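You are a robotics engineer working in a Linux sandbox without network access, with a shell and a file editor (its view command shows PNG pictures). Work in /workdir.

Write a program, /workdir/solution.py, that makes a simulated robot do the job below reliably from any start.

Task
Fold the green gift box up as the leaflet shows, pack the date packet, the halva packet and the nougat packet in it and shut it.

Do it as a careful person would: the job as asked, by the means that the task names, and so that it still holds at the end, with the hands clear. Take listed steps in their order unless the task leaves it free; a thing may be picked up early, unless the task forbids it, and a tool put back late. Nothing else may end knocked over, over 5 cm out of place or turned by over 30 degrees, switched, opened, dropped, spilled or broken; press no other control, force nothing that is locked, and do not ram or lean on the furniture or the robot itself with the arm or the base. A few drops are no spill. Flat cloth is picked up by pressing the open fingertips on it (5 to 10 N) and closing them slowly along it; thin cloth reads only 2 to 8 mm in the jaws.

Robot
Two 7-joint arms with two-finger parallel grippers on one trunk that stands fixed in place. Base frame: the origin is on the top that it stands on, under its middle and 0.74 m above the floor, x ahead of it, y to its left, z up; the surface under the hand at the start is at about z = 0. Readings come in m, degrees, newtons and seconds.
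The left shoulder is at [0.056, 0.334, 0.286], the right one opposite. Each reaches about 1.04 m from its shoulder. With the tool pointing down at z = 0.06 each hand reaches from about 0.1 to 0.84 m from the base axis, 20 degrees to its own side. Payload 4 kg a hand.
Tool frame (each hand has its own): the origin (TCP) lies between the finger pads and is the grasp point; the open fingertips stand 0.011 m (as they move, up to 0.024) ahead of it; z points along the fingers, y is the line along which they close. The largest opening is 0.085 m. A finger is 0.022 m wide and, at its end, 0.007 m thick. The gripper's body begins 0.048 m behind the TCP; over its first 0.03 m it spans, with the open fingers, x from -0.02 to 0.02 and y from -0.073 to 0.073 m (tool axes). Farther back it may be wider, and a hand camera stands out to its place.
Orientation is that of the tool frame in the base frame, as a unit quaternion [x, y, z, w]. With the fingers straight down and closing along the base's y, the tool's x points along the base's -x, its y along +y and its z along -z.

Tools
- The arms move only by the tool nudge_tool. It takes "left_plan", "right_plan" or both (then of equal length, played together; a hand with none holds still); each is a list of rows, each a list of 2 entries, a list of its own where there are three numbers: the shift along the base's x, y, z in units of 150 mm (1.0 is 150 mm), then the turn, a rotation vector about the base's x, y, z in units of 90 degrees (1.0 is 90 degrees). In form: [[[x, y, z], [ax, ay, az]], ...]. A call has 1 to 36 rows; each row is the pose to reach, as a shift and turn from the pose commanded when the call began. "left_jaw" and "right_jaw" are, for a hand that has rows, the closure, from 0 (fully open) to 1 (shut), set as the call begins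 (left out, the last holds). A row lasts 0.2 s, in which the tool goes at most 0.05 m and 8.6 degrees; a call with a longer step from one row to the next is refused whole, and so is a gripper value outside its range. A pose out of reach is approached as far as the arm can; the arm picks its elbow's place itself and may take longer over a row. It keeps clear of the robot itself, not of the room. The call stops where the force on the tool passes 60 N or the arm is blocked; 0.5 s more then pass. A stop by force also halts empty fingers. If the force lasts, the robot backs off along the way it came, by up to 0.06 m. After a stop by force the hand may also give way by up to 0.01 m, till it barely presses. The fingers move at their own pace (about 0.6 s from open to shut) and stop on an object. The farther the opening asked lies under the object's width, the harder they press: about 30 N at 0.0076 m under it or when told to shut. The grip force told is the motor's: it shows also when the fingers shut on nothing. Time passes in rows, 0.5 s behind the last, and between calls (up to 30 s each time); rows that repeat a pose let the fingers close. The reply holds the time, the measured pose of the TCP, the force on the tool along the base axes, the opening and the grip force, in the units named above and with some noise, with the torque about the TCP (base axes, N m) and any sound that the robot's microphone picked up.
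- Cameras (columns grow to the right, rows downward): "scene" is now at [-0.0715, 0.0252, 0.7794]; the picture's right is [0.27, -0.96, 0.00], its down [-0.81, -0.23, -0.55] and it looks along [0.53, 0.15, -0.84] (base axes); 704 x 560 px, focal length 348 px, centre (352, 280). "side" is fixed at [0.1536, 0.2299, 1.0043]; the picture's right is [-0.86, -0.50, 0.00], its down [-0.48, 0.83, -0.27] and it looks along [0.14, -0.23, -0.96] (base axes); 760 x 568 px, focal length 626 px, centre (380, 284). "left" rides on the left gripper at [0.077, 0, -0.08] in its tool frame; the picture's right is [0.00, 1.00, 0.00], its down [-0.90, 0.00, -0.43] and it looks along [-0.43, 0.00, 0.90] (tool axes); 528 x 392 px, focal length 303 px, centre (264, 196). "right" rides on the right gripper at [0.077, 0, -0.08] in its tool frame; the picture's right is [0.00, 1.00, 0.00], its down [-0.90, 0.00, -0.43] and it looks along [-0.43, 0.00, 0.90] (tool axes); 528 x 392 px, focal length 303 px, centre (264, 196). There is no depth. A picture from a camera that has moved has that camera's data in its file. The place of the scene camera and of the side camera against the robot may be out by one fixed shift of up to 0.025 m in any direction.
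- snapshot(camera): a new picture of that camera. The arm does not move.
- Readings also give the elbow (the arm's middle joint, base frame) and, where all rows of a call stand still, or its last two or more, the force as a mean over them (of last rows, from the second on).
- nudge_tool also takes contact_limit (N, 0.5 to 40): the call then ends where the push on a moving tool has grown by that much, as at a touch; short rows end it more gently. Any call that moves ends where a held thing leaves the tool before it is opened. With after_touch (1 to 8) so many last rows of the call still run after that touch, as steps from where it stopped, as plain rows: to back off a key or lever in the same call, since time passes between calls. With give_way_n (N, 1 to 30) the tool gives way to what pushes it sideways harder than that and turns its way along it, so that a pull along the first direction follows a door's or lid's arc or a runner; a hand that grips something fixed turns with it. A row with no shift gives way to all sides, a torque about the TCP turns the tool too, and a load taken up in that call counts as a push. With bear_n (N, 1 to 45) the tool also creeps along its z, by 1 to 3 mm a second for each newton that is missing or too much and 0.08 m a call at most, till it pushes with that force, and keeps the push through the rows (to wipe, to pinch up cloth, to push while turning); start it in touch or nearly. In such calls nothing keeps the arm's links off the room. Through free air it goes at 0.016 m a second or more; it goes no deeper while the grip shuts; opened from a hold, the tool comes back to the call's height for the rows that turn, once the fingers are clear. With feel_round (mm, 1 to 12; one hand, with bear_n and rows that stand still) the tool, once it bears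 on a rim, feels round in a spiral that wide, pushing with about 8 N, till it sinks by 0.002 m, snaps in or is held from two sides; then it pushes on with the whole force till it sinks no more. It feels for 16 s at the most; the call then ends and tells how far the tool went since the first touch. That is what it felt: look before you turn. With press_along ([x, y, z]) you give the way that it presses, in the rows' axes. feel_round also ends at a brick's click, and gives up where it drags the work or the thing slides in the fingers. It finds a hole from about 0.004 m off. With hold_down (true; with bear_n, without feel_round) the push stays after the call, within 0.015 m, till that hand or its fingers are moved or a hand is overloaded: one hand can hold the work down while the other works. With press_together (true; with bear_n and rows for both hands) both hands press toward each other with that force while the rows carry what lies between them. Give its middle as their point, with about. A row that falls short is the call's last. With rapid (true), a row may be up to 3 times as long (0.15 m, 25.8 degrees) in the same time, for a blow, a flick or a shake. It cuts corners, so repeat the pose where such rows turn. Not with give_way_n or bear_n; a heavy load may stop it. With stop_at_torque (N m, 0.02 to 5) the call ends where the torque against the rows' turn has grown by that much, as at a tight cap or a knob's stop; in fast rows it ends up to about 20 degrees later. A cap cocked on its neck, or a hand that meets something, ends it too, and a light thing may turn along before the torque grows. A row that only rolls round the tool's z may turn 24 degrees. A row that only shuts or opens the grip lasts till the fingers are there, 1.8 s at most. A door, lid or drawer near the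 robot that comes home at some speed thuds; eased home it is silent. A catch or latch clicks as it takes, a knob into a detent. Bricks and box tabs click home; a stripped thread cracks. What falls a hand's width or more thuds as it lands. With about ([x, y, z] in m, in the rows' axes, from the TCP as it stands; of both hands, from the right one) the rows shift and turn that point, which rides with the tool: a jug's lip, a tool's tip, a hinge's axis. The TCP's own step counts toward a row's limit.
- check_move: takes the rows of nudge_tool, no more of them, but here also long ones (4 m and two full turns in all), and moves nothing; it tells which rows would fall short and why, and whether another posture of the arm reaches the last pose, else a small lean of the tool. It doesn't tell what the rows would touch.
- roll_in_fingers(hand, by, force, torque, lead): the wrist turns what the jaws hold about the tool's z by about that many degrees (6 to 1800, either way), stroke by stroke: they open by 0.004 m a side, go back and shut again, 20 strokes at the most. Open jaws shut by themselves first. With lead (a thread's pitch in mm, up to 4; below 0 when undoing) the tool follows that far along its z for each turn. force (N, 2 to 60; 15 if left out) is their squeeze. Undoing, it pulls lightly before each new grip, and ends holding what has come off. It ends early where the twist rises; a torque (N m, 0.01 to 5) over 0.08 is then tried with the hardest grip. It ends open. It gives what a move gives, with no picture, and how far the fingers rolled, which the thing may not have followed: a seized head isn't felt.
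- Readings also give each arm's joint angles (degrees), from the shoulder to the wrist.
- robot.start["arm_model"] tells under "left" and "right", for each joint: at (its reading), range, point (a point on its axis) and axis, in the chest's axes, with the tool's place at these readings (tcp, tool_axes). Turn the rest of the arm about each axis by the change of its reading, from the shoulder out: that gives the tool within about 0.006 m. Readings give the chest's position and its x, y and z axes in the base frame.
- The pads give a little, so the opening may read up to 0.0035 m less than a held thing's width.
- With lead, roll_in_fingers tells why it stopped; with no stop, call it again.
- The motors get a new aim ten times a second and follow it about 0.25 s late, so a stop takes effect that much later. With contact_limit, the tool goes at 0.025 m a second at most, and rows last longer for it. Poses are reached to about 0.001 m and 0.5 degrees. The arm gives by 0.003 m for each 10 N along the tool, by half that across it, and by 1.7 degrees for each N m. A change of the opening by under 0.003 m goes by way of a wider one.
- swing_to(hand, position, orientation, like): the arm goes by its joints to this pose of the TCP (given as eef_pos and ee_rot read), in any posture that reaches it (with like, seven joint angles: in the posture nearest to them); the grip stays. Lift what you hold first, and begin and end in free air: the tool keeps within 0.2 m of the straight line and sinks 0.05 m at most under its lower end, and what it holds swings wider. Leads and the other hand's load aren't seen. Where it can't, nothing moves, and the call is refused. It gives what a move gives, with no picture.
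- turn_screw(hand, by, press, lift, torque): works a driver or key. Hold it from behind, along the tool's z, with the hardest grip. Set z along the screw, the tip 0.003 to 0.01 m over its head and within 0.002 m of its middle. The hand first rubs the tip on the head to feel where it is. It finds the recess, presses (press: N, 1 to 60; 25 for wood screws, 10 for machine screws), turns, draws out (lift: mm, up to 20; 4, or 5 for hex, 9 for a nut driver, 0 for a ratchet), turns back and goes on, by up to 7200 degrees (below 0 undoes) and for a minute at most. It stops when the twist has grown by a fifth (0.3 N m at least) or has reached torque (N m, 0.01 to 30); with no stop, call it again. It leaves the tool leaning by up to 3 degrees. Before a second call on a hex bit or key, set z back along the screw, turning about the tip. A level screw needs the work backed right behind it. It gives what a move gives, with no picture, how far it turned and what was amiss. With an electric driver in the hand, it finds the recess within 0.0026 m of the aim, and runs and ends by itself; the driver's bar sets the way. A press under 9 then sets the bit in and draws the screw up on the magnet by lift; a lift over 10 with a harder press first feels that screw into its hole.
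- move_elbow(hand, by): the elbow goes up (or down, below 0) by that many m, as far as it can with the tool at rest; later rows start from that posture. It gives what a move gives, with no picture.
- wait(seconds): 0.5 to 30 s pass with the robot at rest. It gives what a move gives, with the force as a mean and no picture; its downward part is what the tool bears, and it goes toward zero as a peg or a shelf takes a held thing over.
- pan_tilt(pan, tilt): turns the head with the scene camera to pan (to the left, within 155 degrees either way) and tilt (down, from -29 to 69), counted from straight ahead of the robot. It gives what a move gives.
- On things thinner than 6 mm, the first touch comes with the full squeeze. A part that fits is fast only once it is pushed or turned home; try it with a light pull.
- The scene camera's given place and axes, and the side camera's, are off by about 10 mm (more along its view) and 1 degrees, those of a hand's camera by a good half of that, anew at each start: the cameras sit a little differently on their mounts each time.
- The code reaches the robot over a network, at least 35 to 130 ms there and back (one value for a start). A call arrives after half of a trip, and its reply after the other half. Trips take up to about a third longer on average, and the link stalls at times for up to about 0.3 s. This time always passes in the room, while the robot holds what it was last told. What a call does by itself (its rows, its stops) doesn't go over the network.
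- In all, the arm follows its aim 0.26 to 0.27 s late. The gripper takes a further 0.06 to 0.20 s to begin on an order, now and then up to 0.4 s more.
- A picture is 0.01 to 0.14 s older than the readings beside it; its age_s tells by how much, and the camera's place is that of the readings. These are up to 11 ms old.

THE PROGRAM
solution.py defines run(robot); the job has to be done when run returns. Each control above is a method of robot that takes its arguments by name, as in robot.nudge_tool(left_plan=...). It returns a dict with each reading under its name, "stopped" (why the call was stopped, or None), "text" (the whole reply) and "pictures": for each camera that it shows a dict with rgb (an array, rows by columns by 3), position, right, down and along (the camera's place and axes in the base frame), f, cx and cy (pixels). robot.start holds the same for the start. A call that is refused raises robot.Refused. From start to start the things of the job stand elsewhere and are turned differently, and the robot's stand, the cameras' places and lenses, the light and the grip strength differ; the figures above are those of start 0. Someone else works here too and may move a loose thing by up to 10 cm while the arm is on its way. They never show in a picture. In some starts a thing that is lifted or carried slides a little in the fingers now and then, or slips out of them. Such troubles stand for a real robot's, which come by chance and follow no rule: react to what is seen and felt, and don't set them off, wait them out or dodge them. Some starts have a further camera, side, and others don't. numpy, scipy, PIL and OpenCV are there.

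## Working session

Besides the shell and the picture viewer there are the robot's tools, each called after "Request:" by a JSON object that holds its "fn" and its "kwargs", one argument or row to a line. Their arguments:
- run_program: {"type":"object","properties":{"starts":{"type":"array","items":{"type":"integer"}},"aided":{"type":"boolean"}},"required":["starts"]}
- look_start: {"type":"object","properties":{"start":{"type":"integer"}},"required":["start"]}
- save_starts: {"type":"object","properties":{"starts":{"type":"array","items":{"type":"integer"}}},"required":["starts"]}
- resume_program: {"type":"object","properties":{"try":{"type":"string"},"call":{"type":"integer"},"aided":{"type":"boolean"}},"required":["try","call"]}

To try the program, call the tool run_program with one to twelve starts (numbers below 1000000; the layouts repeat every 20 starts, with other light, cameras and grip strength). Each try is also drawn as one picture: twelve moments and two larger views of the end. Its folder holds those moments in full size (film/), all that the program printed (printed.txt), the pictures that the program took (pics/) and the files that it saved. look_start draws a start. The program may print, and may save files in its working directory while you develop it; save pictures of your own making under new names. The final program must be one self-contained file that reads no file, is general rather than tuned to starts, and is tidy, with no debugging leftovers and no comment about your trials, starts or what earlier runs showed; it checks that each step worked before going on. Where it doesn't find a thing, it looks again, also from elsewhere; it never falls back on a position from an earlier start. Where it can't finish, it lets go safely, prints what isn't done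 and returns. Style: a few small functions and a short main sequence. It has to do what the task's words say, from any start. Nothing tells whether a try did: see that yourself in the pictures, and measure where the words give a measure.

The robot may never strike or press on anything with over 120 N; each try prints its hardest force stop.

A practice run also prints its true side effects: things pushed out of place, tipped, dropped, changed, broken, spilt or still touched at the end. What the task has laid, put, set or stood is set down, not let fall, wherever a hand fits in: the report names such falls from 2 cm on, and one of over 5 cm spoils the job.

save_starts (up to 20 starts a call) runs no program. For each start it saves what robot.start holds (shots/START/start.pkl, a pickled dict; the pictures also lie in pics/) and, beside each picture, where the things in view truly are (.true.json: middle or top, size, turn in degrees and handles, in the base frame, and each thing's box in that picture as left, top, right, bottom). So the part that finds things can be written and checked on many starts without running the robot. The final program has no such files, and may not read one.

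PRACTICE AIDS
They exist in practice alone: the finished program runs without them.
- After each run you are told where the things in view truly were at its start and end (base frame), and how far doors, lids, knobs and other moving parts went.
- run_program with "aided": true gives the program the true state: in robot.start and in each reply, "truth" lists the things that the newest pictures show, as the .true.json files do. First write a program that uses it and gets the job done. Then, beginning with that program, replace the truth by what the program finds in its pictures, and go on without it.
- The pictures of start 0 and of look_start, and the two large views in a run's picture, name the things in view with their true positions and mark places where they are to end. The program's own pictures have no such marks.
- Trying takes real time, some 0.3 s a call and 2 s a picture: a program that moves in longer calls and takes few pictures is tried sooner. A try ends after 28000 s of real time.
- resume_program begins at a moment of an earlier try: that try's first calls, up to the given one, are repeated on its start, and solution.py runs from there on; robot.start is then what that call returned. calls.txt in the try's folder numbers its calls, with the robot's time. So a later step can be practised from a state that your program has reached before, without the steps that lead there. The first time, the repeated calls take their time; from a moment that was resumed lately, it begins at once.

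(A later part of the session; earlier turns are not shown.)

Request:
{"fn": "run_program", "kwargs": {
  "starts": [300,301,302,304,305,306,307,308,309,311,314,323]
}}

```text
start 300: the program ran to its end; ended at 1063 s after 499 calls; force stops 0; side effects: none; picture: runs/108_start300/film.png
truly, at the start (base frame, m): green gift box middle [0.296, 0.107, 0.002], turned -93.0 degrees; date packet middle [0.484, 0.315, 0.011], turned 0.0 degrees; green gift box inside top [0.3, 0.107, 0.003], turned -93.0 degrees; halva packet middle [0.55, -0.092, 0.01], turned -25.0 degrees; nougat packet middle [0.166, -0.127, 0.01], turned -169.0 degrees; green gift box right lid wing middle [0.466, -0.01, 0.002], turned to 0.0 degrees (shut 90.0, open 0.0); brass thumb nut middle [0.495, -0.205, 0.007], turned 0.0 degrees; green gift box right back ear middle [0.376, -0.018, 0.002], turned to 0.0 degrees (shut 90.0, open 0.0); tea glass middle [0.42, -0.28, 0.038], turned 0.0 degrees; wooden handle bar middle [0.335, -0.2, 0.007], turned 0.0 degrees; tea glass middle [0.5, -0.285, 0.038], turned 0.0 degrees; green gift box right inner wall middle [0.286, -0.084, 0.002], turned to 0.0 degrees (shut 90.0, open 0.0); green gift box right wall top middle [0.287, -0.053, 0.002], turned to 0.0 degrees (shut 90.0, open 0.0); green gift box right outer wall middle [0.289, -0.02, 0.002], turned to -0.0 degrees (shut 90.0, open 0.0); green gift box lid middle [0.47, 0.098, 0.002], turned to -0.0 degrees (shut 90.0, open 0.0); green gift box back wall middle [0.384, 0.103, 0.002], turned to -0.0 degrees (shut 90.0, open 0.0)
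truly, at the end (base frame, m): green gift box middle [0.324, 0.024, 0.002], turned -96.0 degrees; date packet middle [0.335, 0.091, 0.014], turned -6.0 degrees; green gift box inside top [0.328, 0.024, 0.003], turned -96.0 degrees; halva packet middle [0.492, -0.121, 0.01], turned -23.0 degrees; nougat packet middle [0.166, -0.127, 0.01], turned -169.0 degrees; green gift box right lid wing middle [0.399, -0.069, 0.118], turned to 94.0 degrees (shut 90.0, open 0.0); tea glass middle [0.42, -0.28, 0.038], turned 0.0 degrees; wooden handle bar middle [0.335, -0.2, 0.007], turned 0.0 degrees; tea glass middle [0.422, -0.36, 0.038], turned 0.0 degrees; green gift box right wall top middle [0.314, -0.071, 0.06], turned to 90.5 degrees (shut 90.0, open 0.0); tea glass middle [0.5, -0.285, 0.038], turned 0.0 degrees; green gift box right back ear middle [0.35, -0.074, 0.031], turned to 89.5 degrees (shut 90.0, open 0.0); green gift box right outer wall middle [0.314, -0.074, 0.031], turned to 89.5 degrees (shut 90.0, open 0.0); wooden tea carrier middle [0.29, -0.405, 0.065], turned -90.0 degrees; green gift box right inner wall middle [0.315, -0.067, 0.031], turned to 88.8 degrees (shut 90.0, open 0.0); green gift box right front ear middle [0.282, -0.067, 0.029], turned to 89.5 degrees (shut 90.0, open 0.0)
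truly, parts that move: green gift box right lid wing turns from 90 (shut) to 0 (open) degrees: 0 at the start, -0.1 to 158.5 on the way, 94 at the end; green gift box right back ear turns from 90 (shut) to 0 (open) degrees: 0 at the start, -49.2 to 156.2 on the way, 89.5 at the end; green gift box right inner wall turns from 90 (shut) to 0 (open) degrees: 0 at the start, 0 to 101.4 on the way, 88.8 at the end; green gift box right wall top turns from 90 (shut) to 0 (open) degrees: 0 at the start, 0 to 99 on the way, 90.5 at the end; green gift box right outer wall turns from 90 (shut) to 0 (open) degrees: -0 at the start, -0 to 90.4 on the way, 89.5 at the end; green gift box lid turns from 90 (shut) to 0 (open) degrees: -0 at the start, -73.2 to 13.2 on the way, -34 at the end; green gift box back wall turns from 90 (shut) to 0 (open) degrees: -0 at the start, -0 to 152.1 on the way, 85.3 at the end; green gift box left inner wall turns from 90 (shut) to 0 (open) degrees: 0 at the start, 0 to 111 on the way, 90.2 at the end
the halva packet is not in the fingers; trying again
the fingers met something above the halva packet; trying again
the halva packet is not where it was; trying again
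the halva packet is not in the fingers; trying again
the halva packet is not where it was; trying again
the halva packet is not in the fingers; trying again
the halva packet is not in the fingers; trying again
the halva packet is not in the fingers; trying again
Stopped: the halva packet cannot be packed. Not done: pack the halva packet, pack the nougat packet, shut the lid.

start 301: the program ran to its end; ended at 687 s after 282 calls; force stops 0; side effects: none; picture: runs/108_start301/film.png
truly, at the start (base frame, m): green gift box middle [0.323, 0.088, 0.002], turned -105.0 degrees; date packet middle [0.493, 0.333, 0.011], turned -161.0 degrees; green gift box inside top [0.327, 0.087, 0.003], turned -105.0 degrees; halva packet middle [0.557, -0.116, 0.01], turned 10.0 degrees; nougat packet middle [0.146, -0.096, 0.01], turned 105.0 degrees; tea glass middle [0.42, -0.28, 0.038], turned 0.0 degrees; brass thumb nut middle [0.495, -0.205, 0.007], turned 0.0 degrees; green gift box right lid wing middle [0.465, -0.062, 0.002], turned to 0.0 degrees (shut 90.0, open 0.0); tea glass middle [0.5, -0.285, 0.038], turned 0.0 degrees; green gift box right back ear middle [0.376, -0.051, 0.002], turned to 0.0 degrees (shut 90.0, open 0.0); wooden handle bar middle [0.335, -0.2, 0.007], turned 0.0 degrees; green gift box left inner wall middle [0.373, 0.273, 0.002], turned to 0.0 degrees (shut 90.0, open 0.0); green gift box left wall top middle [0.365, 0.243, 0.002], turned to 0.0 degrees (shut 90.0, open 0.0); green gift box right inner wall middle [0.274, -0.097, 0.002], turned to 0.0 degrees (shut 90.0, open 0.0); green gift box right wall top middle [0.282, -0.066, 0.002], turned to 0.0 degrees (shut 90.0, open 0.0); tea glass middle [0.422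, -0.36, 0.038], turned 0.0 degrees
truly, at the end (base frame, m): green gift box middle [0.333, 0.101, 0.002], turned -95.0 degrees; date packet middle [0.493, 0.333, 0.011], turned -161.0 degrees; green gift box inside top [0.337, 0.1, 0.003], turned -95.0 degrees; halva packet middle [0.557, -0.116, 0.01], turned 10.0 degrees; nougat packet middle [0.146, -0.096, 0.01], turned 105.0 degrees; tea glass middle [0.42, -0.28, 0.038], turned 0.0 degrees; wooden handle bar middle [0.335, -0.2, 0.007], turned 0.0 degrees; tea glass middle [0.422, -0.36, 0.038], turned 0.0 degrees; tea glass middle [0.5, -0.285, 0.038], turned 0.0 degrees; wooden tea carrier middle [0.29, -0.405, 0.065], turned -90.0 degrees; green gift box right wall top middle [0.322, -0.033, 0.051], turned to 30.7 degrees (shut 90.0, open 0.0); green gift box right lid wing middle [0.437, -0.017, 0.098], turned to -1.4 degrees (shut 90.0, open 0.0); brass thumb nut middle [0.495, -0.205, 0.007], turned 0.0 degrees; tea glass middle [0.502, -0.365, 0.038], turned 0.0 degrees; green gift box right inner wall middle [0.324, -0.008, 0.066], turned to 73.1 degrees (shut 90.0, open 0.0); tea glass middle [0.42, -0.44, 0.038], turned 0.0 degrees
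truly, parts that move: green gift box right lid wing turns from 90 (shut) to 0 (open) degrees: 0 at the start, -1.5 to 0 on the way, -1.4 at the end; green gift box right back ear turns from 90 (shut) to 0 (open) degrees: 0 at the start, -22.5 to 157.8 on the way, 87.8 at the end; green gift box left inner wall turns from 90 (shut) to 0 (open) degrees: 0 at the start, 0 to 0 on the way, -0 at the end; green gift box left wall top turns from 90 (shut) to 0 (open) degrees: 0 at the start, 0 to 0 on the way, -0 at the end; green gift box right inner wall turns from 90 (shut) to 0 (open) degrees: 0 at the start, 0 to 121.6 on the way, 73.1 at the end; green gift box right wall top turns from 90 (shut) to 0 (open) degrees: 0 at the start, 0 to 71.8 on the way, 30.7 at the end; green gift box left back ear turns from 90 (shut) to 0 (open) degrees: 0 at the start, -22.5 to 156.9 on the way, 88.8 at the end; green gift box back wall turns from 90 (shut) to 0 (open) degrees: -0 at the start, -0 to 144.4 on the way, 79.5 at the end
Stopped: the card does not stay folded. Not done: fold the right side, fold the left side, fold the left wing, fold the right wing, fold the flap, pack the date packet, pack the halva packet, pack the nougat packet, shut the lid.

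start 302: the program ran to its end; ended at 1020 s after 454 calls; force stops 0; side effects: none; picture: runs/108_start302/film.png
truly, at the start (base frame, m): green gift box middle [0.288, 0.086, 0.002], turned -91.0 degrees; date packet middle [0.547, 0.312, 0.011], turned 156.0 degrees; green gift box inside top [0.292, 0.086, 0.003], turned -91.0 degrees; halva packet middle [0.446, -0.104, 0.01], turned -162.0 degrees; nougat packet middle [0.091, -0.141, 0.01], turned 163.0 degrees; brass thumb nut middle [0.495, -0.205, 0.007], turned 0.0 degrees; green gift box right lid wing middle [0.462, -0.025, 0.002], turned to 0.0 degrees (shut 90.0, open 0.0); tea glass middle [0.42, -0.28, 0.038], turned 0.0 degrees; green gift box right back ear middle [0.373, -0.037, 0.002], turned to 0.0 degrees (shut 90.0, open 0.0); tea glass middle [0.5, -0.285, 0.038], turned 0.0 degrees; wooden handle bar middle [0.335, -0.2, 0.007], turned 0.0 degrees; green gift box right inner wall middle [0.285, -0.106, 0.002], turned to 0.0 degrees (shut 90.0, open 0.0); green gift box right wall top middle [0.285, -0.074, 0.002], turned to 0.0 degrees (shut 90.0, open 0.0); green gift box right outer wall middle [0.286, -0.042, 0.002], turned to -0.0 degrees (shut 90.0, open 0.0); green gift box lid middle [0.463, 0.083, 0.002], turned to -0.0 degrees (shut 90.0, open 0.0); tea glass middle [0.422, -0.36, 0.038], turned 0.0 degrees
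truly, at the end (base frame, m): green gift box middle [0.345, 0.081, 0.002], turned -108.0 degrees; date packet middle [0.366, 0.131, 0.014], turned 164.0 degrees; green gift box inside top [0.349, 0.08, 0.003], turned -108.0 degrees; halva packet middle [0.335, 0.034, 0.013], turned 163.0 degrees; nougat packet middle [0.348, 0.078, 0.013], turned 162.0 degrees; tea glass middle [0.42, -0.28, 0.038], turned 0.0 degrees; wooden handle bar middle [0.335, -0.2, 0.007], turned 0.0 degrees; tea glass middle [0.422, -0.36, 0.038], turned 0.0 degrees; tea glass middle [0.5, -0.285, 0.038], turned 0.0 degrees; wooden tea carrier middle [0.29, -0.405, 0.065], turned -90.0 degrees; brass thumb nut middle [0.495, -0.205, 0.007], turned 0.0 degrees; tea glass middle [0.502, -0.365, 0.038], turned 0.0 degrees; tea glass middle [0.42, -0.44, 0.038], turned 0.0 degrees; green gift box right wall top middle [0.316, -0.01, 0.06], turned to 87.5 degrees (shut 90.0, open 0.0); green gift box right back ear middle [0.349, -0.02, 0.031], turned to 89.5 degrees (shut 90.0, open 0.0); green gift box right outer wall middle [0.315, -0.013, 0.031], turned to 89.5 degrees (shut 90.0, open 0.0)
truly, parts that move: green gift box right lid wing turns from 90 (shut) to 0 (open) degrees: 0 at the start, 0 to 154.8 on the way, 91.8 at the end; green gift box right back ear turns from 90 (shut) to 0 (open) degrees: 0 at the start, -51 to 157.5 on the way, 89.5 at the end; green gift box right inner wall turns from 90 (shut) to 0 (open) degrees: 0 at the start, 0 to 98.9 on the way, 91.8 at the end; green gift box right wall top turns from 90 (shut) to 0 (open) degrees: 0 at the start, 0 to 90 on the way, 87.5 at the end; green gift box right outer wall turns from 90 (shut) to 0 (open) degrees: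 -0 at the start, -0 to 90.5 on the way, 89.5 at the end; green gift box lid turns from 90 (shut) to 0 (open) degrees: -0 at the start, -72.6 to 97 on the way, 96.9 at the end; green gift box left back ear turns from 90 (shut) to 0 (open) degrees: 0 at the start, -51 to 156.4 on the way, 89.5 at the end; green gift box back wall turns from 90 (shut) to 0 (open) degrees: -0 at the start, -0 to 152.6 on the way, 85.3 at the end
the date packet is not in the fingers; trying again
The box is folded, packed and shut.

start 304: the program ran to its end; ended at 987 s after 437 calls; force stops 0; side effects: none; picture: runs/108_start304/film.png
truly, at the start (base frame, m): green gift box middle [0.302, 0.065, 0.002], turned -64.0 degrees; date packet middle [0.583, 0.28, 0.011], turned 89.0 degrees; green gift box inside top [0.306, 0.067, 0.003], turned -64.0 degrees; halva packet middle [0.471, -0.124, 0.01], turned -109.0 degrees; nougat packet middle [0.104, 0.039, 0.01], turned 99.0 degrees; green gift box left lid wing middle [0.412, 0.24, 0.002], turned to 0.0 degrees (shut 90.0, open 0.0); green gift box tuck flap middle [0.533, 0.179, 0.002], turned to -0.0 degrees (shut 90.0, open 0.0); green gift box lid middle [0.458, 0.142, 0.002], turned to -0.0 degrees (shut 90.0, open 0.0); green gift box right inner wall middle [0.387, -0.107, 0.002], turned to 0.0 degrees (shut 90.0, open 0.0); green gift box right wall top middle [0.372, -0.078, 0.002], turned to 0.0 degrees (shut 90.0, open 0.0); green gift box left back ear middle [0.326, 0.212, 0.002], turned to 0.0 degrees (shut 90.0, open 0.0); green gift box right back ear middle [0.433, -0.005, 0.002], turned to 0.0 degrees (shut 90.0, open 0.0); green gift box right outer wall middle [0.358, -0.049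, 0.002], turned to -0.0 degrees (shut 90.0, open 0.0); brass thumb nut middle [0.495, -0.205, 0.007], turned 0.0 degrees; green gift box back wall middle [0.381, 0.104, 0.002], turned to -0.0 degrees (shut 90.0, open 0.0); tea glass middle [0.42, -0.28, 0.038], turned 0.0 degrees
truly, at the end (base frame, m): green gift box middle [0.345, 0.1, 0.002], turned -108.0 degrees; date packet middle [0.366, 0.146, 0.014], turned -14.0 degrees; green gift box inside top [0.348, 0.099, 0.003], turned -108.0 degrees; halva packet middle [0.334, 0.055, 0.013], turned -19.0 degrees; nougat packet middle [0.349, 0.095, 0.013], turned -18.0 degrees; tea glass middle [0.42, -0.28, 0.038], turned 0.0 degrees; wooden handle bar middle [0.335, -0.2, 0.007], turned 0.0 degrees; tea glass middle [0.422, -0.36, 0.038], turned 0.0 degrees; tea glass middle [0.5, -0.285, 0.038], turned 0.0 degrees; wooden tea carrier middle [0.29, -0.405, 0.065], turned -90.0 degrees; brass thumb nut middle [0.495, -0.205, 0.007], turned 0.0 degrees; tea glass middle [0.502, -0.365, 0.038], turned 0.0 degrees; tea glass middle [0.42, -0.44, 0.038], turned 0.0 degrees; green gift box right wall top middle [0.315, 0.009, 0.06], turned to 85.1 degrees (shut 90.0, open 0.0); green gift box right back ear middle [0.349, -0.001, 0.031], turned to 89.5 degrees (shut 90.0, open 0.0); green gift box right outer wall middle [0.314, 0.006, 0.031], turned to 89.5 degrees (shut 90.0, open 0.0)
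truly, parts that move: green gift box left lid wing turns from 90 (shut) to 0 (open) degrees: 0 at the start, 0 to 157.1 on the way, 93.3 at the end; green gift box tuck flap turns from 90 (shut) to 0 (open) degrees: -0 at the start, -0 to 112.1 on the way, 82.7 at the end; green gift box lid turns from 90 (shut) to 0 (open) degrees: -0 at the start, -71.5 to 96.3 on the way, 96.3 at the end; green gift box right inner wall turns from 90 (shut) to 0 (open) degrees: 0 at the start, 0 to 106 on the way, 94.2 at the end; green gift box right wall top turns from 90 (shut) to 0 (open) degrees: 0 at the start, 0 to 90.6 on the way, 85.1 at the end; green gift box left back ear turns from 90 (shut) to 0 (open) degrees: 0 at the start, -40.1 to 158 on the way, 89.5 at the end; green gift box right back ear turns from 90 (shut) to 0 (open) degrees: 0 at the start, -40.1 to 156.7 on the way, 89.5 at the end; green gift box right outer wall turns from 90 (shut) to 0 (open) degrees: -0 at the start, -0 to 90.5 on the way, 89.5 at the end
The box is folded, packed and shut.

start 305: the program ran to its end; ended at 927 s after 434 calls; force stops 1, the hardest at 60 N; side effects: none; picture: runs/108_start305/film.png
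truly, at the start (base frame, m): green gift box middle [0.334, 0.067, 0.002], turned -81.0 degrees; date packet middle [0.571, 0.318, 0.011], turned -78.0 degrees; green gift box inside top [0.338, 0.068, 0.003], turned -81.0 degrees; halva packet middle [0.543, -0.116, 0.01], turned 134.0 degrees; nougat packet middle [0.171, -0.059, 0.01], turned 75.0 degrees; green gift box left lid wing middle [0.491, 0.201, 0.002], turned to 0.0 degrees (shut 90.0, open 0.0); green gift box left back ear middle [0.401, 0.2, 0.002], turned to 0.0 degrees (shut 90.0, open 0.0); box leaflet middle [0.717, 0.12, 0.143], turned -90.0 degrees; green gift box tuck flap middle [0.588, 0.106, 0.002], turned to -0.0 degrees (shut 90.0, open 0.0); green gift box lid middle [0.506, 0.094, 0.002], turned to -0.0 degrees (shut 90.0, open 0.0); tea glass middle [0.42, -0.28, 0.038], turned 0.0 degrees; green gift box left inner wall middle [0.304, 0.257, 0.002], turned to 0.0 degrees (shut 90.0, open 0.0); green gift box left wall top middle [0.309, 0.225, 0.002], turned to 0.0 degrees (shut 90.0, open 0.0); brass thumb nut middle [0.495, -0.205, 0.007], turned 0.0 degrees; green gift box right inner wall middle [0.363, -0.122, 0.002], turned to 0.0 degrees (shut 90.0, open 0.0); green gift box back wall middle [0.421, 0.081, 0.002], turned to -0.0 degrees (shut 90.0, open 0.0)
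truly, at the end (base frame, m): green gift box middle [0.36, 0.058, 0.002], turned -108.0 degrees; date packet middle [0.382, 0.107, 0.014], turned 163.0 degrees; green gift box inside top [0.364, 0.057, 0.003], turned -108.0 degrees; halva packet middle [0.346, 0.002, 0.013], turned 161.0 degrees; nougat packet middle [0.365, 0.054, 0.013], turned 162.0 degrees; tea glass middle [0.42, -0.28, 0.038], turned 0.0 degrees; wooden handle bar middle [0.335, -0.2, 0.007], turned 0.0 degrees; tea glass middle [0.422, -0.36, 0.038], turned 0.0 degrees; tea glass middle [0.5, -0.285, 0.038], turned 0.0 degrees; wooden tea carrier middle [0.29, -0.405, 0.065], turned -90.0 degrees; green gift box right wall top middle [0.331, -0.032, 0.06], turned to 79.0 degrees (shut 90.0, open 0.0); brass thumb nut middle [0.495, -0.205, 0.007], turned 0.0 degrees; tea glass middle [0.502, -0.365, 0.038], turned 0.0 degrees; tea glass middle [0.42, -0.44, 0.038], turned 0.0 degrees; green gift box right back ear middle [0.364, -0.043, 0.031], turned to 89.5 degrees (shut 90.0, open 0.0); green gift box right outer wall middle [0.33, -0.035, 0.031], turned to 89.6 degrees (shut 90.0, open 0.0)
truly, parts that move: green gift box left lid wing turns from 90 (shut) to 0 (open) degrees: 0 at the start, -0.6 to 155.5 on the way, 90.4 at the end; green gift box left back ear turns from 90 (shut) to 0 (open) degrees: 0 at the start, -30.2 to 156.5 on the way, 89.5 at the end; green gift box tuck flap turns from 90 (shut) to 0 (open) degrees: -0 at the start, -0.2 to 114.4 on the way, 81.5 at the end; green gift box lid turns from 90 (shut) to 0 (open) degrees: -0 at the start, -68.8 to 97.4 on the way, 97.3 at the end; green gift box left inner wall turns from 90 (shut) to 0 (open) degrees: 0 at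 the start, 0 to 109.2 on the way, 89.6 at the end; green gift box left wall top turns from 90 (shut) to 0 (open) degrees: 0 at the start, 0 to 92.7 on the way, 89.7 at the end; green gift box right inner wall turns from 90 (shut) to 0 (open) degrees: 0 at the start, 0 to 110 on the way, 100.2 at the end; green gift box back wall turns from 90 (shut) to 0 (open) degrees: -0 at the start, -0 to 147.4 on the way, 84.9 at the end
The box is folded, packed and shut.

start 306: the program ran to its end; ended at 937 s after 420 calls; force stops 0; side effects: none; picture: runs/108_start306/film.png
truly, at the start (base frame, m): green gift box middle [0.326, 0.113, 0.002], turned -88.0 degrees; date packet middle [0.452, 0.323, 0.011], turned 161.0 degrees; green gift box inside top [0.33, 0.113, 0.003], turned -88.0 degrees; halva packet middle [0.545, -0.107, 0.01], turned 88.0 degrees; nougat packet middle [0.109, 0.021, 0.01], turned -61.0 degrees; green gift box right lid wing middle [0.505, 0.01, 0.002], turned to 0.0 degrees (shut 90.0, open 0.0); brass thumb nut middle [0.495, -0.205, 0.007], turned 0.0 degrees; green gift box right back ear middle [0.417, -0.005, 0.002], turned to 0.0 degrees (shut 90.0, open 0.0); tea glass middle [0.5, -0.285, 0.038], turned 0.0 degrees; box leaflet middle [0.71, 0.101, 0.143], turned -90.0 degrees; tea glass middle [0.42, -0.28, 0.038], turned 0.0 degrees; green gift box right inner wall middle [0.332, -0.078, 0.002], turned to 0.0 degrees (shut 90.0, open 0.0); green gift box left back ear middle [0.409, 0.237, 0.002], turned to 0.0 degrees (shut 90.0, open 0.0); green gift box left inner wall middle [0.32, 0.305, 0.002], turned to 0.0 degrees (shut 90.0, open 0.0); green gift box right wall top middle [0.331, -0.047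, 0.002], turned to 0.0 degrees (shut 90.0, open 0.0); green gift box lid middle [0.501, 0.118, 0.002], turned to -0.0 degrees (shut 90.0, open 0.0)
truly, at the end (base frame, m): green gift box middle [0.315, 0.043, 0.002], turned -99.0 degrees; date packet middle [0.327, 0.099, 0.014], turned 172.0 degrees; green gift box inside top [0.319, 0.042, 0.003], turned -99.0 degrees; halva packet middle [0.311, -0.014, 0.013], turned 167.0 degrees; nougat packet middle [0.322, 0.04, 0.013], turned -9.0 degrees; tea glass middle [0.42, -0.28, 0.038], turned 0.0 degrees; wooden handle bar middle [0.335, -0.2, 0.007], turned 0.0 degrees; tea glass middle [0.422, -0.36, 0.038], turned 0.0 degrees; green gift box right wall top middle [0.299, -0.051, 0.06], turned to 87.2 degrees (shut 90.0, open 0.0); tea glass middle [0.5, -0.285, 0.038], turned 0.0 degrees; wooden tea carrier middle [0.29, -0.405, 0.065], turned -90.0 degrees; green gift box right back ear middle [0.334, -0.057, 0.031], turned to 89.5 degrees (shut 90.0, open 0.0); green gift box right outer wall middle [0.299, -0.054, 0.031], turned to 89.5 degrees (shut 90.0, open 0.0); brass thumb nut middle [0.495, -0.205, 0.007], turned 0.0 degrees; green gift box right lid wing middle [0.307, -0.043, 0.036], turned to 92.9 degrees (shut 90.0, open 0.0); tea glass middle [0.502, -0.365, 0.038], turned 0.0 degrees
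truly, parts that move: green gift box right lid wing turns from 90 (shut) to 0 (open) degrees: 0 at the start, 0 to 157.3 on the way, 92.9 at the end; green gift box right back ear turns from 90 (shut) to 0 (open) degrees: 0 at the start, -47.9 to 157.3 on the way, 89.5 at the end; green gift box right inner wall turns from 90 (shut) to 0 (open) degrees: 0 at the start, 0 to 98.6 on the way, 92.1 at the end; green gift box left back ear turns from 90 (shut) to 0 (open) degrees: 0 at the start, -47.9 to 156.3 on the way, 89.5 at the end; green gift box left inner wall turns from 90 (shut) to 0 (open) degrees: 0 at the start, 0 to 98.4 on the way, 89.1 at the end; green gift box right wall top turns from 90 (shut) to 0 (open) degrees: 0 at the start, 0 to 94.3 on the way, 87.2 at the end; green gift box lid turns from 90 (shut) to 0 (open) degrees: -0 at the start, -72.3 to 97.3 on the way, 97.2 at the end; green gift box back wall turns from 90 (shut) to 0 (open) degrees: -0 at the start, -0 to 151.8 on the way, 85 at the end
The box is folded, packed and shut.

start 307: the program ran to its end; ended at 998 s after 450 calls; force stops 0; side effects: none; picture: runs/108_start307/film.png
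truly, at the start (base frame, m): green gift box middle [0.347, 0.102, 0.002], turned -58.0 degrees; date packet middle [0.532, 0.375, 0.011], turned 76.0 degrees; green gift box inside top [0.35, 0.104, 0.003], turned -58.0 degrees; halva packet middle [0.56, -0.041, 0.01], turned -131.0 degrees; nougat packet middle [0.099, 0.102, 0.01], turned -4.0 degrees; green gift box right inner wall middle [0.448, -0.061, 0.002], turned to 0.0 degrees (shut 90.0, open 0.0); green gift box right wall top middle [0.431, -0.034, 0.002], turned to 0.0 degrees (shut 90.0, open 0.0); green gift box right outer wall middle [0.414, -0.007, 0.002], turned to -0.0 degrees (shut 90.0, open 0.0); brass thumb nut middle [0.495, -0.155, 0.007], turned 0.0 degrees; tea glass middle [0.42, -0.23, 0.038], turned 0.0 degrees; green gift box right back ear middle [0.484, 0.044, 0.002], turned to 0.0 degrees (shut 90.0, open 0.0); green gift box right front ear middle [0.337, -0.047, 0.002], turned to -0.0 degrees (shut 90.0, open 0.0); tea glass middle [0.5, -0.235, 0.038], turned 0.0 degrees; wooden handle bar middle [0.335, -0.15, 0.007], turned 0.0 degrees; green gift box left lid wing middle [0.439, 0.286, 0.002], turned to 0.0 degrees (shut 90.0, open 0.0); green gift box right lid wing middle [0.553, 0.102, 0.002], turned to 0.0 degrees (shut 90.0, open 0.0)
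truly, at the end (base frame, m): green gift box middle [0.317, 0.147, 0.002], turned -108.0 degrees; date packet middle [0.337, 0.196, 0.014], turned -17.0 degrees; green gift box inside top [0.321, 0.145, 0.003], turned -108.0 degrees; halva packet middle [0.304, 0.094, 0.013], turned 161.0 degrees; nougat packet middle [0.322, 0.144, 0.013], turned -19.0 degrees; tea glass middle [0.42, -0.23, 0.038], turned 0.0 degrees; tea glass middle [0.422, -0.31, 0.038], turned 0.0 degrees; wooden tea carrier middle [0.29, -0.355, 0.065], turned -90.0 degrees; wooden handle bar middle [0.335, -0.15, 0.007], turned 0.0 degrees; tea glass middle [0.42, -0.39, 0.038], turned 0.0 degrees; tea glass middle [0.5, -0.235, 0.038], turned 0.0 degrees; tea glass middle [0.502, -0.315, 0.038], turned 0.0 degrees; brass thumb nut middle [0.495, -0.155, 0.007], turned 0.0 degrees; tea glass middle [0.5, -0.395, 0.038], turned 0.0 degrees; green gift box left wall top middle [0.347, 0.237, 0.06], turned to 90.5 degrees (shut 90.0, open 0.0); green gift box left front ear middle [0.316, 0.247, 0.029], turned to 89.5 degrees (shut 90.0, open 0.0)
truly, parts that move: green gift box right inner wall turns from 90 (shut) to 0 (open) degrees: 0 at the start, 0 to 109.5 on the way, 89.2 at the end; green gift box right wall top turns from 90 (shut) to 0 (open) degrees: 0 at the start, 0 to 99 on the way, 90.1 at the end; green gift box right outer wall turns from 90 (shut) to 0 (open) degrees: -0 at the start, -0 to 90.5 on the way, 89.5 at the end; green gift box right back ear turns from 90 (shut) to 0 (open) degrees: 0 at the start, -52.2 to 155 on the way, 89.5 at the end; green gift box right front ear turns from 90 (shut) to 0 (open) degrees: -0 at the start, -55.5 to 158.6 on the way, 89.5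 at the end; green gift box left lid wing turns from 90 (shut) to 0 (open) degrees: 0 at the start, -0.2 to 158.4 on the way, 94.2 at the end; green gift box right lid wing turns from 90 (shut) to 0 (open) degrees: 0 at the start, -0.2 to 157.7 on the way, 89.2 at the end; green gift box left back ear turns from 90 (shut) to 0 (open) degrees: 0 at the start, -52.2 to 155.3 on the way, 89.5 at the end
the halva packet is not in the fingers; trying again
The box is folded, packed and shut.

start 308: the program ran to its end; ended at 975 s after 434 calls; force stops 0; side effects: none; picture: runs/108_start308/film.png
truly, at the start (base frame, m): green gift box middle [0.302, 0.12, 0.002], turned -107.0 degrees; date packet middle [0.56, 0.331, 0.011], turned 52.0 degrees; green gift box inside top [0.306, 0.119, 0.003], turned -107.0 degrees; halva packet middle [0.492, -0.132, 0.01], turned -163.0 degrees; nougat packet middle [0.304, -0.137, 0.01], turned 34.0 degrees; green gift box right lid wing middle [0.438, -0.035, 0.002], turned to 0.0 degrees (shut 90.0, open 0.0); brass thumb nut middle [0.495, -0.205, 0.007], turned 0.0 degrees; green gift box tuck flap middle [0.548, 0.044, 0.002], turned to -0.0 degrees (shut 90.0, open 0.0); box leaflet middle [0.717, 0.12, 0.143], turned -90.0 degrees; tea glass middle [0.5, -0.285, 0.038], turned 0.0 degrees; green gift box lid middle [0.469, 0.068, 0.002], turned to -0.0 degrees (shut 90.0, open 0.0); green gift box left inner wall middle [0.358, 0.303, 0.002], turned to 0.0 degrees (shut 90.0, open 0.0); tea glass middle [0.42, -0.28, 0.038], turned 0.0 degrees; green gift box left back ear middle [0.42, 0.21, 0.002], turned to 0.0 degrees (shut 90.0, open 0.0); green gift box left wall top middle [0.349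, 0.273, 0.002], turned to 0.0 degrees (shut 90.0, open 0.0); green gift box right back ear middle [0.349, -0.021, 0.002], turned to 0.0 degrees (shut 90.0, open 0.0)
truly, at the end (base frame, m): green gift box middle [0.359, 0.059, 0.002], turned -108.0 degrees; date packet middle [0.38, 0.109, 0.014], turned -16.0 degrees; green gift box inside top [0.363, 0.058, 0.003], turned -108.0 degrees; halva packet middle [0.349, 0.005, 0.013], turned 162.0 degrees; nougat packet middle [0.363, 0.054, 0.013], turned -17.0 degrees; tea glass middle [0.42, -0.28, 0.038], turned 0.0 degrees; wooden handle bar middle [0.335, -0.2, 0.007], turned 0.0 degrees; tea glass middle [0.422, -0.36, 0.038], turned 0.0 degrees; tea glass middle [0.5, -0.285, 0.038], turned 0.0 degrees; wooden tea carrier middle [0.29, -0.405, 0.065], turned -90.0 degrees; green gift box right wall top middle [0.33, -0.032, 0.06], turned to 89.1 degrees (shut 90.0, open 0.0); brass thumb nut middle [0.495, -0.205, 0.007], turned 0.0 degrees; tea glass middle [0.502, -0.365, 0.038], turned 0.0 degrees; tea glass middle [0.42, -0.44, 0.038], turned 0.0 degrees; green gift box right back ear middle [0.364, -0.042, 0.031], turned to 89.5 degrees (shut 90.0, open 0.0); green gift box right outer wall middle [0.329, -0.035, 0.031], turned to 89.5 degrees (shut 90.0, open 0.0)
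truly, parts that move: green gift box right lid wing turns from 90 (shut) to 0 (open) degrees: 0 at the start, -0.5 to 157.3 on the way, 93.6 at the end; green gift box tuck flap turns from 90 (shut) to 0 (open) degrees: -0 at the start, -0 to 114.9 on the way, 81.5 at the end; green gift box lid turns from 90 (shut) to 0 (open) degrees: -0 at the start, -72.7 to 97.4 on the way, 97.3 at the end; green gift box left inner wall turns from 90 (shut) to 0 (open) degrees: 0 at the start, 0 to 95.8 on the way, 88.8 at the end; green gift box left back ear turns from 90 (shut) to 0 (open) degrees: 0 at the start, -45.7 to 159.4 on the way, 89.5 at the end; green gift box left wall top turns from 90 (shut) to 0 (open) degrees: 0 at the start, 0 to 97.6 on the way, 90.5 at the end; green gift box right back ear turns from 90 (shut) to 0 (open) degrees: 0 at the start, -45.7 to 156.2 on the way, 89.5 at the end; green gift box right inner wall turns from 90 (shut) to 0 (open) degrees: 0 at the start, 0 to 96.2 on the way, 90.2 at the end
The box is folded, packed and shut.

start 309: the program ran to its end; ended at 1041 s after 470 calls; force stops 0; side effects: none; picture: runs/108_start309/film.png
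truly, at the start (base frame, m): green gift box middle [0.291, 0.194, 0.002], turned -72.0 degrees; date packet middle [0.494, 0.411, 0.011], turned 22.0 degrees; green gift box inside top [0.295, 0.196, 0.003], turned -72.0 degrees; halva packet middle [0.083, 0.083, 0.01], turned 96.0 degrees; nougat packet middle [0.276, -0.046, 0.01], turned -14.0 degrees; green gift box right back ear middle [0.411, 0.107, 0.002], turned to 0.0 degrees (shut 90.0, open 0.0); green gift box right lid wing middle [0.492, 0.147, 0.002], turned to 0.0 degrees (shut 90.0, open 0.0); green gift box right wall top middle [0.341, 0.043, 0.002], turned to 0.0 degrees (shut 90.0, open 0.0); green gift box right outer wall middle [0.331, 0.074, 0.002], turned to -0.0 degrees (shut 90.0, open 0.0); green gift box right inner wall middle [0.352, 0.013, 0.002], turned to 0.0 degrees (shut 90.0, open 0.0); green gift box back wall middle [0.374, 0.222, 0.002], turned to -0.0 degrees (shut 90.0, open 0.0); green gift box lid middle [0.456, 0.25, 0.002], turned to -0.0 degrees (shut 90.0, open 0.0); box leaflet middle [0.703, 0.195, 0.143], turned -89.0 degrees; brass thumb nut middle [0.495, -0.105, 0.007], turned 0.0 degrees; green gift box right front ear middle [0.247, 0.052, 0.002], turned to -0.0 degrees (shut 90.0, open 0.0); green gift box tuck flap middle [0.535, 0.276, 0.002], turned to -0.0 degrees (shut 90.0, open 0.0)
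truly, at the end (base frame, m): green gift box middle [0.3, 0.121, 0.002], turned -105.0 degrees; date packet middle [0.322, 0.176, 0.014], turned -14.0 degrees; green gift box inside top [0.304, 0.12, 0.003], turned -105.0 degrees; halva packet middle [0.289, 0.062, 0.013], turned 165.0 degrees; nougat packet middle [0.308, 0.119, 0.013], turned 165.0 degrees; tea glass middle [0.422, -0.26, 0.038], turned 0.0 degrees; tea glass middle [0.42, -0.18, 0.038], turned 0.0 degrees; wooden tea carrier middle [0.29, -0.305, 0.065], turned -90.0 degrees; tea glass middle [0.42, -0.34, 0.038], turned 0.0 degrees; tea glass middle [0.502, -0.265, 0.038], turned 0.0 degrees; tea glass middle [0.5, -0.185, 0.038], turned 0.0 degrees; wooden handle bar middle [0.335, -0.1, 0.007], turned 0.0 degrees; tea glass middle [0.5, -0.345, 0.038], turned 0.0 degrees; tea infuser middle [0.5, -0.427, 0.039], turned 0.0 degrees; brass thumb nut middle [0.495, -0.105, 0.007], turned 0.0 degrees; green gift box right wall top middle [0.276, 0.029, 0.06], turned to 87.3 degrees (shut 90.0, open 0.0)
truly, parts that move: green gift box right back ear turns from 90 (shut) to 0 (open) degrees: 0 at the start, -45.6 to 156.3 on the way, 89.5 at the end; green gift box right lid wing turns from 90 (shut) to 0 (open) degrees: 0 at the start, 0 to 157.4 on the way, 93.5 at the end; green gift box right wall top turns from 90 (shut) to 0 (open) degrees: 0 at the start, 0 to 95.8 on the way, 87.3 at the end; green gift box right outer wall turns from 90 (shut) to 0 (open) degrees: -0 at the start, -0 to 90.5 on the way, 89.5 at the end; green gift box right inner wall turns from 90 (shut) to 0 (open) degrees: 0 at the start, 0 to 98.8 on the way, 92 at the end; green gift box back wall turns from 90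 (shut) to 0 (open) degrees: -0 at the start, -0 to 151.1 on the way, 90.9 at the end; green gift box lid turns from 90 (shut) to 0 (open) degrees: -0 at the start, -73.3 to 91.4 on the way, 91.4 at the end; green gift box right front ear turns from 90 (shut) to 0 (open) degrees: -0 at the start, -57.4 to 155.3 on the way, 89.5 at the end
The box is folded, packed and shut.

start 311: the program ran to its end; ended at 1013 s after 452 calls; force stops 1, the hardest at 60 N; side effects: none; picture: runs/108_start311/film.png
truly, at the start (base frame, m): green gift box middle [0.312, 0.048, 0.002], turned -87.0 degrees; date packet middle [0.45, 0.331, 0.011], turned -91.0 degrees; green gift box inside top [0.316, 0.048, 0.003], turned -87.0 degrees; halva packet middle [0.443, -0.114, 0.01], turned 66.0 degrees; nougat packet middle [0.071, -0.116, 0.01], turned 41.0 degrees; green gift box left lid wing middle [0.481, 0.166, 0.002], turned to 0.0 degrees (shut 90.0, open 0.0); green gift box left back ear middle [0.392, 0.174, 0.002], turned to 0.0 degrees (shut 90.0, open 0.0); tea glass middle [0.42, -0.28, 0.038], turned 0.0 degrees; brass thumb nut middle [0.495, -0.205, 0.007], turned 0.0 degrees; green gift box right back ear middle [0.405, -0.068, 0.002], turned to 0.0 degrees (shut 90.0, open 0.0); green gift box left inner wall middle [0.301, 0.24, 0.002], turned to 0.0 degrees (shut 90.0, open 0.0); tea glass middle [0.5, -0.285, 0.038], turned 0.0 degrees; green gift box left wall top middle [0.303, 0.208, 0.002], turned to 0.0 degrees (shut 90.0, open 0.0); green gift box right lid wing middle [0.493, -0.051, 0.002], turned to 0.0 degrees (shut 90.0, open 0.0); wooden handle bar middle [0.335, -0.2, 0.007], turned 0.0 degrees; box leaflet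 middle [0.711, 0.099, 0.143], turned -90.0 degrees
truly, at the end (base frame, m): green gift box middle [0.329, 0.101, 0.002], turned -99.0 degrees; date packet middle [0.343, 0.158, 0.014], turned -8.0 degrees; green gift box inside top [0.333, 0.101, 0.003], turned -99.0 degrees; halva packet middle [0.325, 0.043, 0.013], turned 170.0 degrees; nougat packet middle [0.334, 0.099, 0.013], turned -10.0 degrees; tea glass middle [0.42, -0.28, 0.038], turned 0.0 degrees; wooden handle bar middle [0.335, -0.2, 0.007], turned 0.0 degrees; tea glass middle [0.422, -0.36, 0.038], turned 0.0 degrees; tea glass middle [0.5, -0.285, 0.038], turned 0.0 degrees; wooden tea carrier middle [0.29, -0.405, 0.065], turned -90.0 degrees; brass thumb nut middle [0.495, -0.205, 0.007], turned 0.0 degrees; tea glass middle [0.502, -0.365, 0.038], turned 0.0 degrees; tea glass middle [0.42, -0.44, 0.038], turned 0.0 degrees; green gift box right wall top middle [0.314, 0.007, 0.06], turned to 87.1 degrees (shut 90.0, open 0.0); green gift box right back ear middle [0.348, 0.002, 0.031], turned to 89.5 degrees (shut 90.0, open 0.0); green gift box right outer wall middle [0.313, 0.004, 0.031], turned to 89.5 degrees (shut 90.0, open 0.0)
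truly, parts that move: green gift box left lid wing turns from 90 (shut) to 0 (open) degrees: 0 at the start, -0.4 to 158.3 on the way, 94 at the end; green gift box left back ear turns from 90 (shut) to 0 (open) degrees: 0 at the start, -49 to 156.5 on the way, 89.5 at the end; green gift box right back ear turns from 90 (shut) to 0 (open) degrees: 0 at the start, -49 to 157.4 on the way, 89.5 at the end; green gift box left inner wall turns from 90 (shut) to 0 (open) degrees: 0 at the start, 0 to 96.9 on the way, 88.6 at the end; green gift box left wall top turns from 90 (shut) to 0 (open) degrees: 0 at the start, 0 to 96.6 on the way, 90.7 at the end; green gift box right lid wing turns from 90 (shut) to 0 (open) degrees: 0 at the start, -0.7 to 155.7 on the way, 91.6 at the end; green gift box right inner wall turns from 90 (shut) to 0 (open) degrees: 0 at the start, 0 to 109.4 on the way, 92.2 at the end; green gift box right wall top turns from 90 (shut) to 0 (open) degrees: 0 at the start, 0 to 98.1 on the way, 87.1 at the end
The box is folded, packed and shut.

start 314: the program ran to its end; ended at 1018 s after 446 calls; force stops 0; side effects: none; picture: runs/108_start314/film.png
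truly, at the start (base frame, m): green gift box middle [0.325, 0.358, 0.002], turned -116.0 degrees; date packet middle [0.579, 0.53, 0.011], turned -105.0 degrees; green gift box inside top [0.329, 0.356, 0.003], turned -116.0 degrees; halva packet middle [0.445, 0.074, 0.01], turned -142.0 degrees; nougat packet middle [0.064, 0.185, 0.01], turned 134.0 degrees; tea glass middle [0.42, -0.08, 0.038], turned 0.0 degrees; wooden handle bar middle [0.335, 0.0, 0.007], turned 0.0 degrees; green gift box left back ear middle [0.457, 0.428, 0.002], turned to 0.0 degrees (shut 90.0, open 0.0); tea glass middle [0.5, -0.085, 0.038], turned 0.0 degrees; green gift box left outer wall middle [0.382, 0.472, 0.002], turned to -0.0 degrees (shut 90.0, open 0.0); green gift box left wall top middle [0.396, 0.501, 0.002], turned to 0.0 degrees (shut 90.0, open 0.0); brass thumb nut middle [0.495, -0.005, 0.007], turned 0.0 degrees; green gift box left inner wall middle [0.411, 0.53, 0.002], turned to 0.0 degrees (shut 90.0, open 0.0); green gift box right lid wing middle [0.434, 0.183, 0.002], turned to 0.0 degrees (shut 90.0, open 0.0); tea glass middle [0.422, -0.16, 0.038], turned 0.0 degrees; green gift box left lid wing middle [0.531, 0.377, 0.002], turned to 0.0 degrees (shut 90.0, open 0.0)
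truly, at the end (base frame, m): green gift box middle [0.301, 0.199, 0.002], turned -110.0 degrees; date packet middle [0.324, 0.253, 0.014], turned 161.0 degrees; green gift box inside top [0.304, 0.197, 0.003], turned -110.0 degrees; halva packet middle [0.287, 0.143, 0.013], turned -20.0 degrees; nougat packet middle [0.306, 0.197, 0.013], turned -19.0 degrees; tea glass middle [0.42, -0.24, 0.038], turned 0.0 degrees; wooden tea carrier middle [0.29, -0.205, 0.065], turned -90.0 degrees; tea glass middle [0.422, -0.16, 0.038], turned 0.0 degrees; tea glass middle [0.5, -0.245, 0.038], turned 0.0 degrees; green tin middle [0.322, -0.42, 0.029], turned -86.0 degrees; tea infuser middle [0.5, -0.327, 0.039], turned 0.0 degrees; tea glass middle [0.502, -0.165, 0.038], turned 0.0 degrees; tea glass middle [0.42, -0.08, 0.038], turned 0.0 degrees; blue tin middle [0.24, -0.42, 0.029], turned -95.0 degrees; green gift box left wall top middle [0.333, 0.288, 0.06], turned to 90.8 degrees (shut 90.0, open 0.0); green gift box left front ear middle [0.301, 0.299, 0.03], turned to 89.5 degrees (shut 90.0, open 0.0)
truly, parts that move: green gift box left back ear turns from 90 (shut) to 0 (open) degrees: 0 at the start, -48.9 to 153.8 on the way, 89.5 at the end; green gift box left outer wall turns from 90 (shut) to 0 (open) degrees: -0 at the start, -0 to 90.4 on the way, 89.5 at the end; green gift box left wall top turns from 90 (shut) to 0 (open) degrees: 0 at the start, 0 to 97.5 on the way, 90.8 at the end; green gift box left inner wall turns from 90 (shut) to 0 (open) degrees: 0 at the start, 0 to 97.8 on the way, 88.5 at the end; green gift box right lid wing turns from 90 (shut) to 0 (open) degrees: 0 at the start, -1 to 160 on the way, 95 at the end; green gift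 box left lid wing turns from 90 (shut) to 0 (open) degrees: 0 at the start, -0.5 to 157.4 on the way, 93.3 at the end; green gift box left front ear turns from 90 (shut) to 0 (open) degrees: -0 at the start, -55.6 to 158.2 on the way, 89.5 at the end; green gift box back wall turns from 90 (shut) to 0 (open) degrees: -0 at the start, -0 to 152 on the way, 84.7 at the end
The box is folded, packed and shut.

start 323: the program ran to its end; ended at 982 s after 445 calls; force stops 0; side effects: none; picture: runs/108_start323/film.png
truly, at the start (base frame, m): green gift box middle [0.285, 0.133, 0.002], turned -82.0 degrees; date packet middle [0.495, 0.336, 0.011], turned 30.0 degrees; green gift box inside top [0.289, 0.134, 0.003], turned -82.0 degrees; halva packet middle [0.447, -0.074, 0.01], turned -169.0 degrees; nougat packet middle [0.128, -0.094, 0.01], turned 32.0 degrees; green gift box left lid wing middle [0.445, 0.264, 0.002], turned to 0.0 degrees (shut 90.0, open 0.0); green gift box left back ear middle [0.355, 0.265, 0.002], turned to 0.0 degrees (shut 90.0, open 0.0); green gift box right lid wing middle [0.474, 0.049, 0.002], turned to 0.0 degrees (shut 90.0, open 0.0); green gift box right back ear middle [0.387, 0.025, 0.002], turned to 0.0 degrees (shut 90.0, open 0.0); green gift box right inner wall middle [0.311, -0.057, 0.002], turned to 0.0 degrees (shut 90.0, open 0.0); green gift box tuck flap middle [0.54, 0.167, 0.002], turned to -0.0 degrees (shut 90.0, open 0.0); brass thumb nut middle [0.495, -0.205, 0.007], turned 0.0 degrees; green gift box lid middle [0.458, 0.156, 0.002], turned to -0.0 degrees (shut 90.0, open 0.0); green gift box right wall top middle [0.307, -0.025, 0.002], turned to 0.0 degrees (shut 90.0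, open 0.0); green gift box right outer wall middle [0.302, 0.007, 0.002], turned to -0.0 degrees (shut 90.0, open 0.0); green gift box left inner wall middle [0.26, 0.323, 0.002], turned to 0.0 degrees (shut 90.0, open 0.0)
truly, at the end (base frame, m): green gift box middle [0.346, 0.099, 0.002], turned -107.0 degrees; date packet middle [0.367, 0.149, 0.014], turned 163.0 degrees; green gift box inside top [0.349, 0.097, 0.003], turned -107.0 degrees; halva packet middle [0.336, 0.047, 0.013], turned -18.0 degrees; nougat packet middle [0.351, 0.093, 0.013], turned -17.0 degrees; tea glass middle [0.42, -0.28, 0.038], turned 0.0 degrees; wooden handle bar middle [0.335, -0.2, 0.007], turned 0.0 degrees; tea glass middle [0.422, -0.36, 0.038], turned 0.0 degrees; tea glass middle [0.5, -0.285, 0.038], turned 0.0 degrees; wooden tea carrier middle [0.29, -0.405, 0.065], turned -90.0 degrees; brass thumb nut middle [0.495, -0.205, 0.007], turned 0.0 degrees; tea glass middle [0.502, -0.365, 0.038], turned 0.0 degrees; tea glass middle [0.42, -0.44, 0.038], turned 0.0 degrees; green gift box right wall top middle [0.317, 0.008, 0.059], turned to 91.6 degrees (shut 90.0, open 0.0); green gift box right back ear middle [0.351, -0.003, 0.031], turned to 89.5 degrees (shut 90.0, open 0.0); green gift box right outer wall middle [0.316, 0.005, 0.031], turned to 89.5 degrees (shut 90.0, open 0.0)
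truly, parts that move: green gift box left lid wing turns from 90 (shut) to 0 (open) degrees: 0 at the start, -0.1 to 157.3 on the way, 93.2 at the end; green gift box left back ear turns from 90 (shut) to 0 (open) degrees: 0 at the start, -54.2 to 156.1 on the way, 89.5 at the end; green gift box right lid wing turns from 90 (shut) to 0 (open) degrees: 0 at the start, -0.7 to 157.2 on the way, 93.3 at the end; green gift box right back ear turns from 90 (shut) to 0 (open) degrees: 0 at the start, -54.2 to 156.2 on the way, 89.5 at the end; green gift box right inner wall turns from 90 (shut) to 0 (open) degrees: 0 at the start, 0 to 100.6 on the way, 87.7 at the end; green gift box tuck flap turns from 90 (shut) to 0 (open) degrees: -0 at the start, -0 to 112.6 on the way, 82.3 at the end; green gift box lid turns from 90 (shut) to 0 (open) degrees: -0 at the start, -74.3 to 96.6 on the way, 96.6 at the end; green gift box right wall top turns from 90 (shut) to 0 (open) degrees: 0 at the start, 0 to 97.9 on the way, 91.6 at the end
The box is folded, packed and shut.
```

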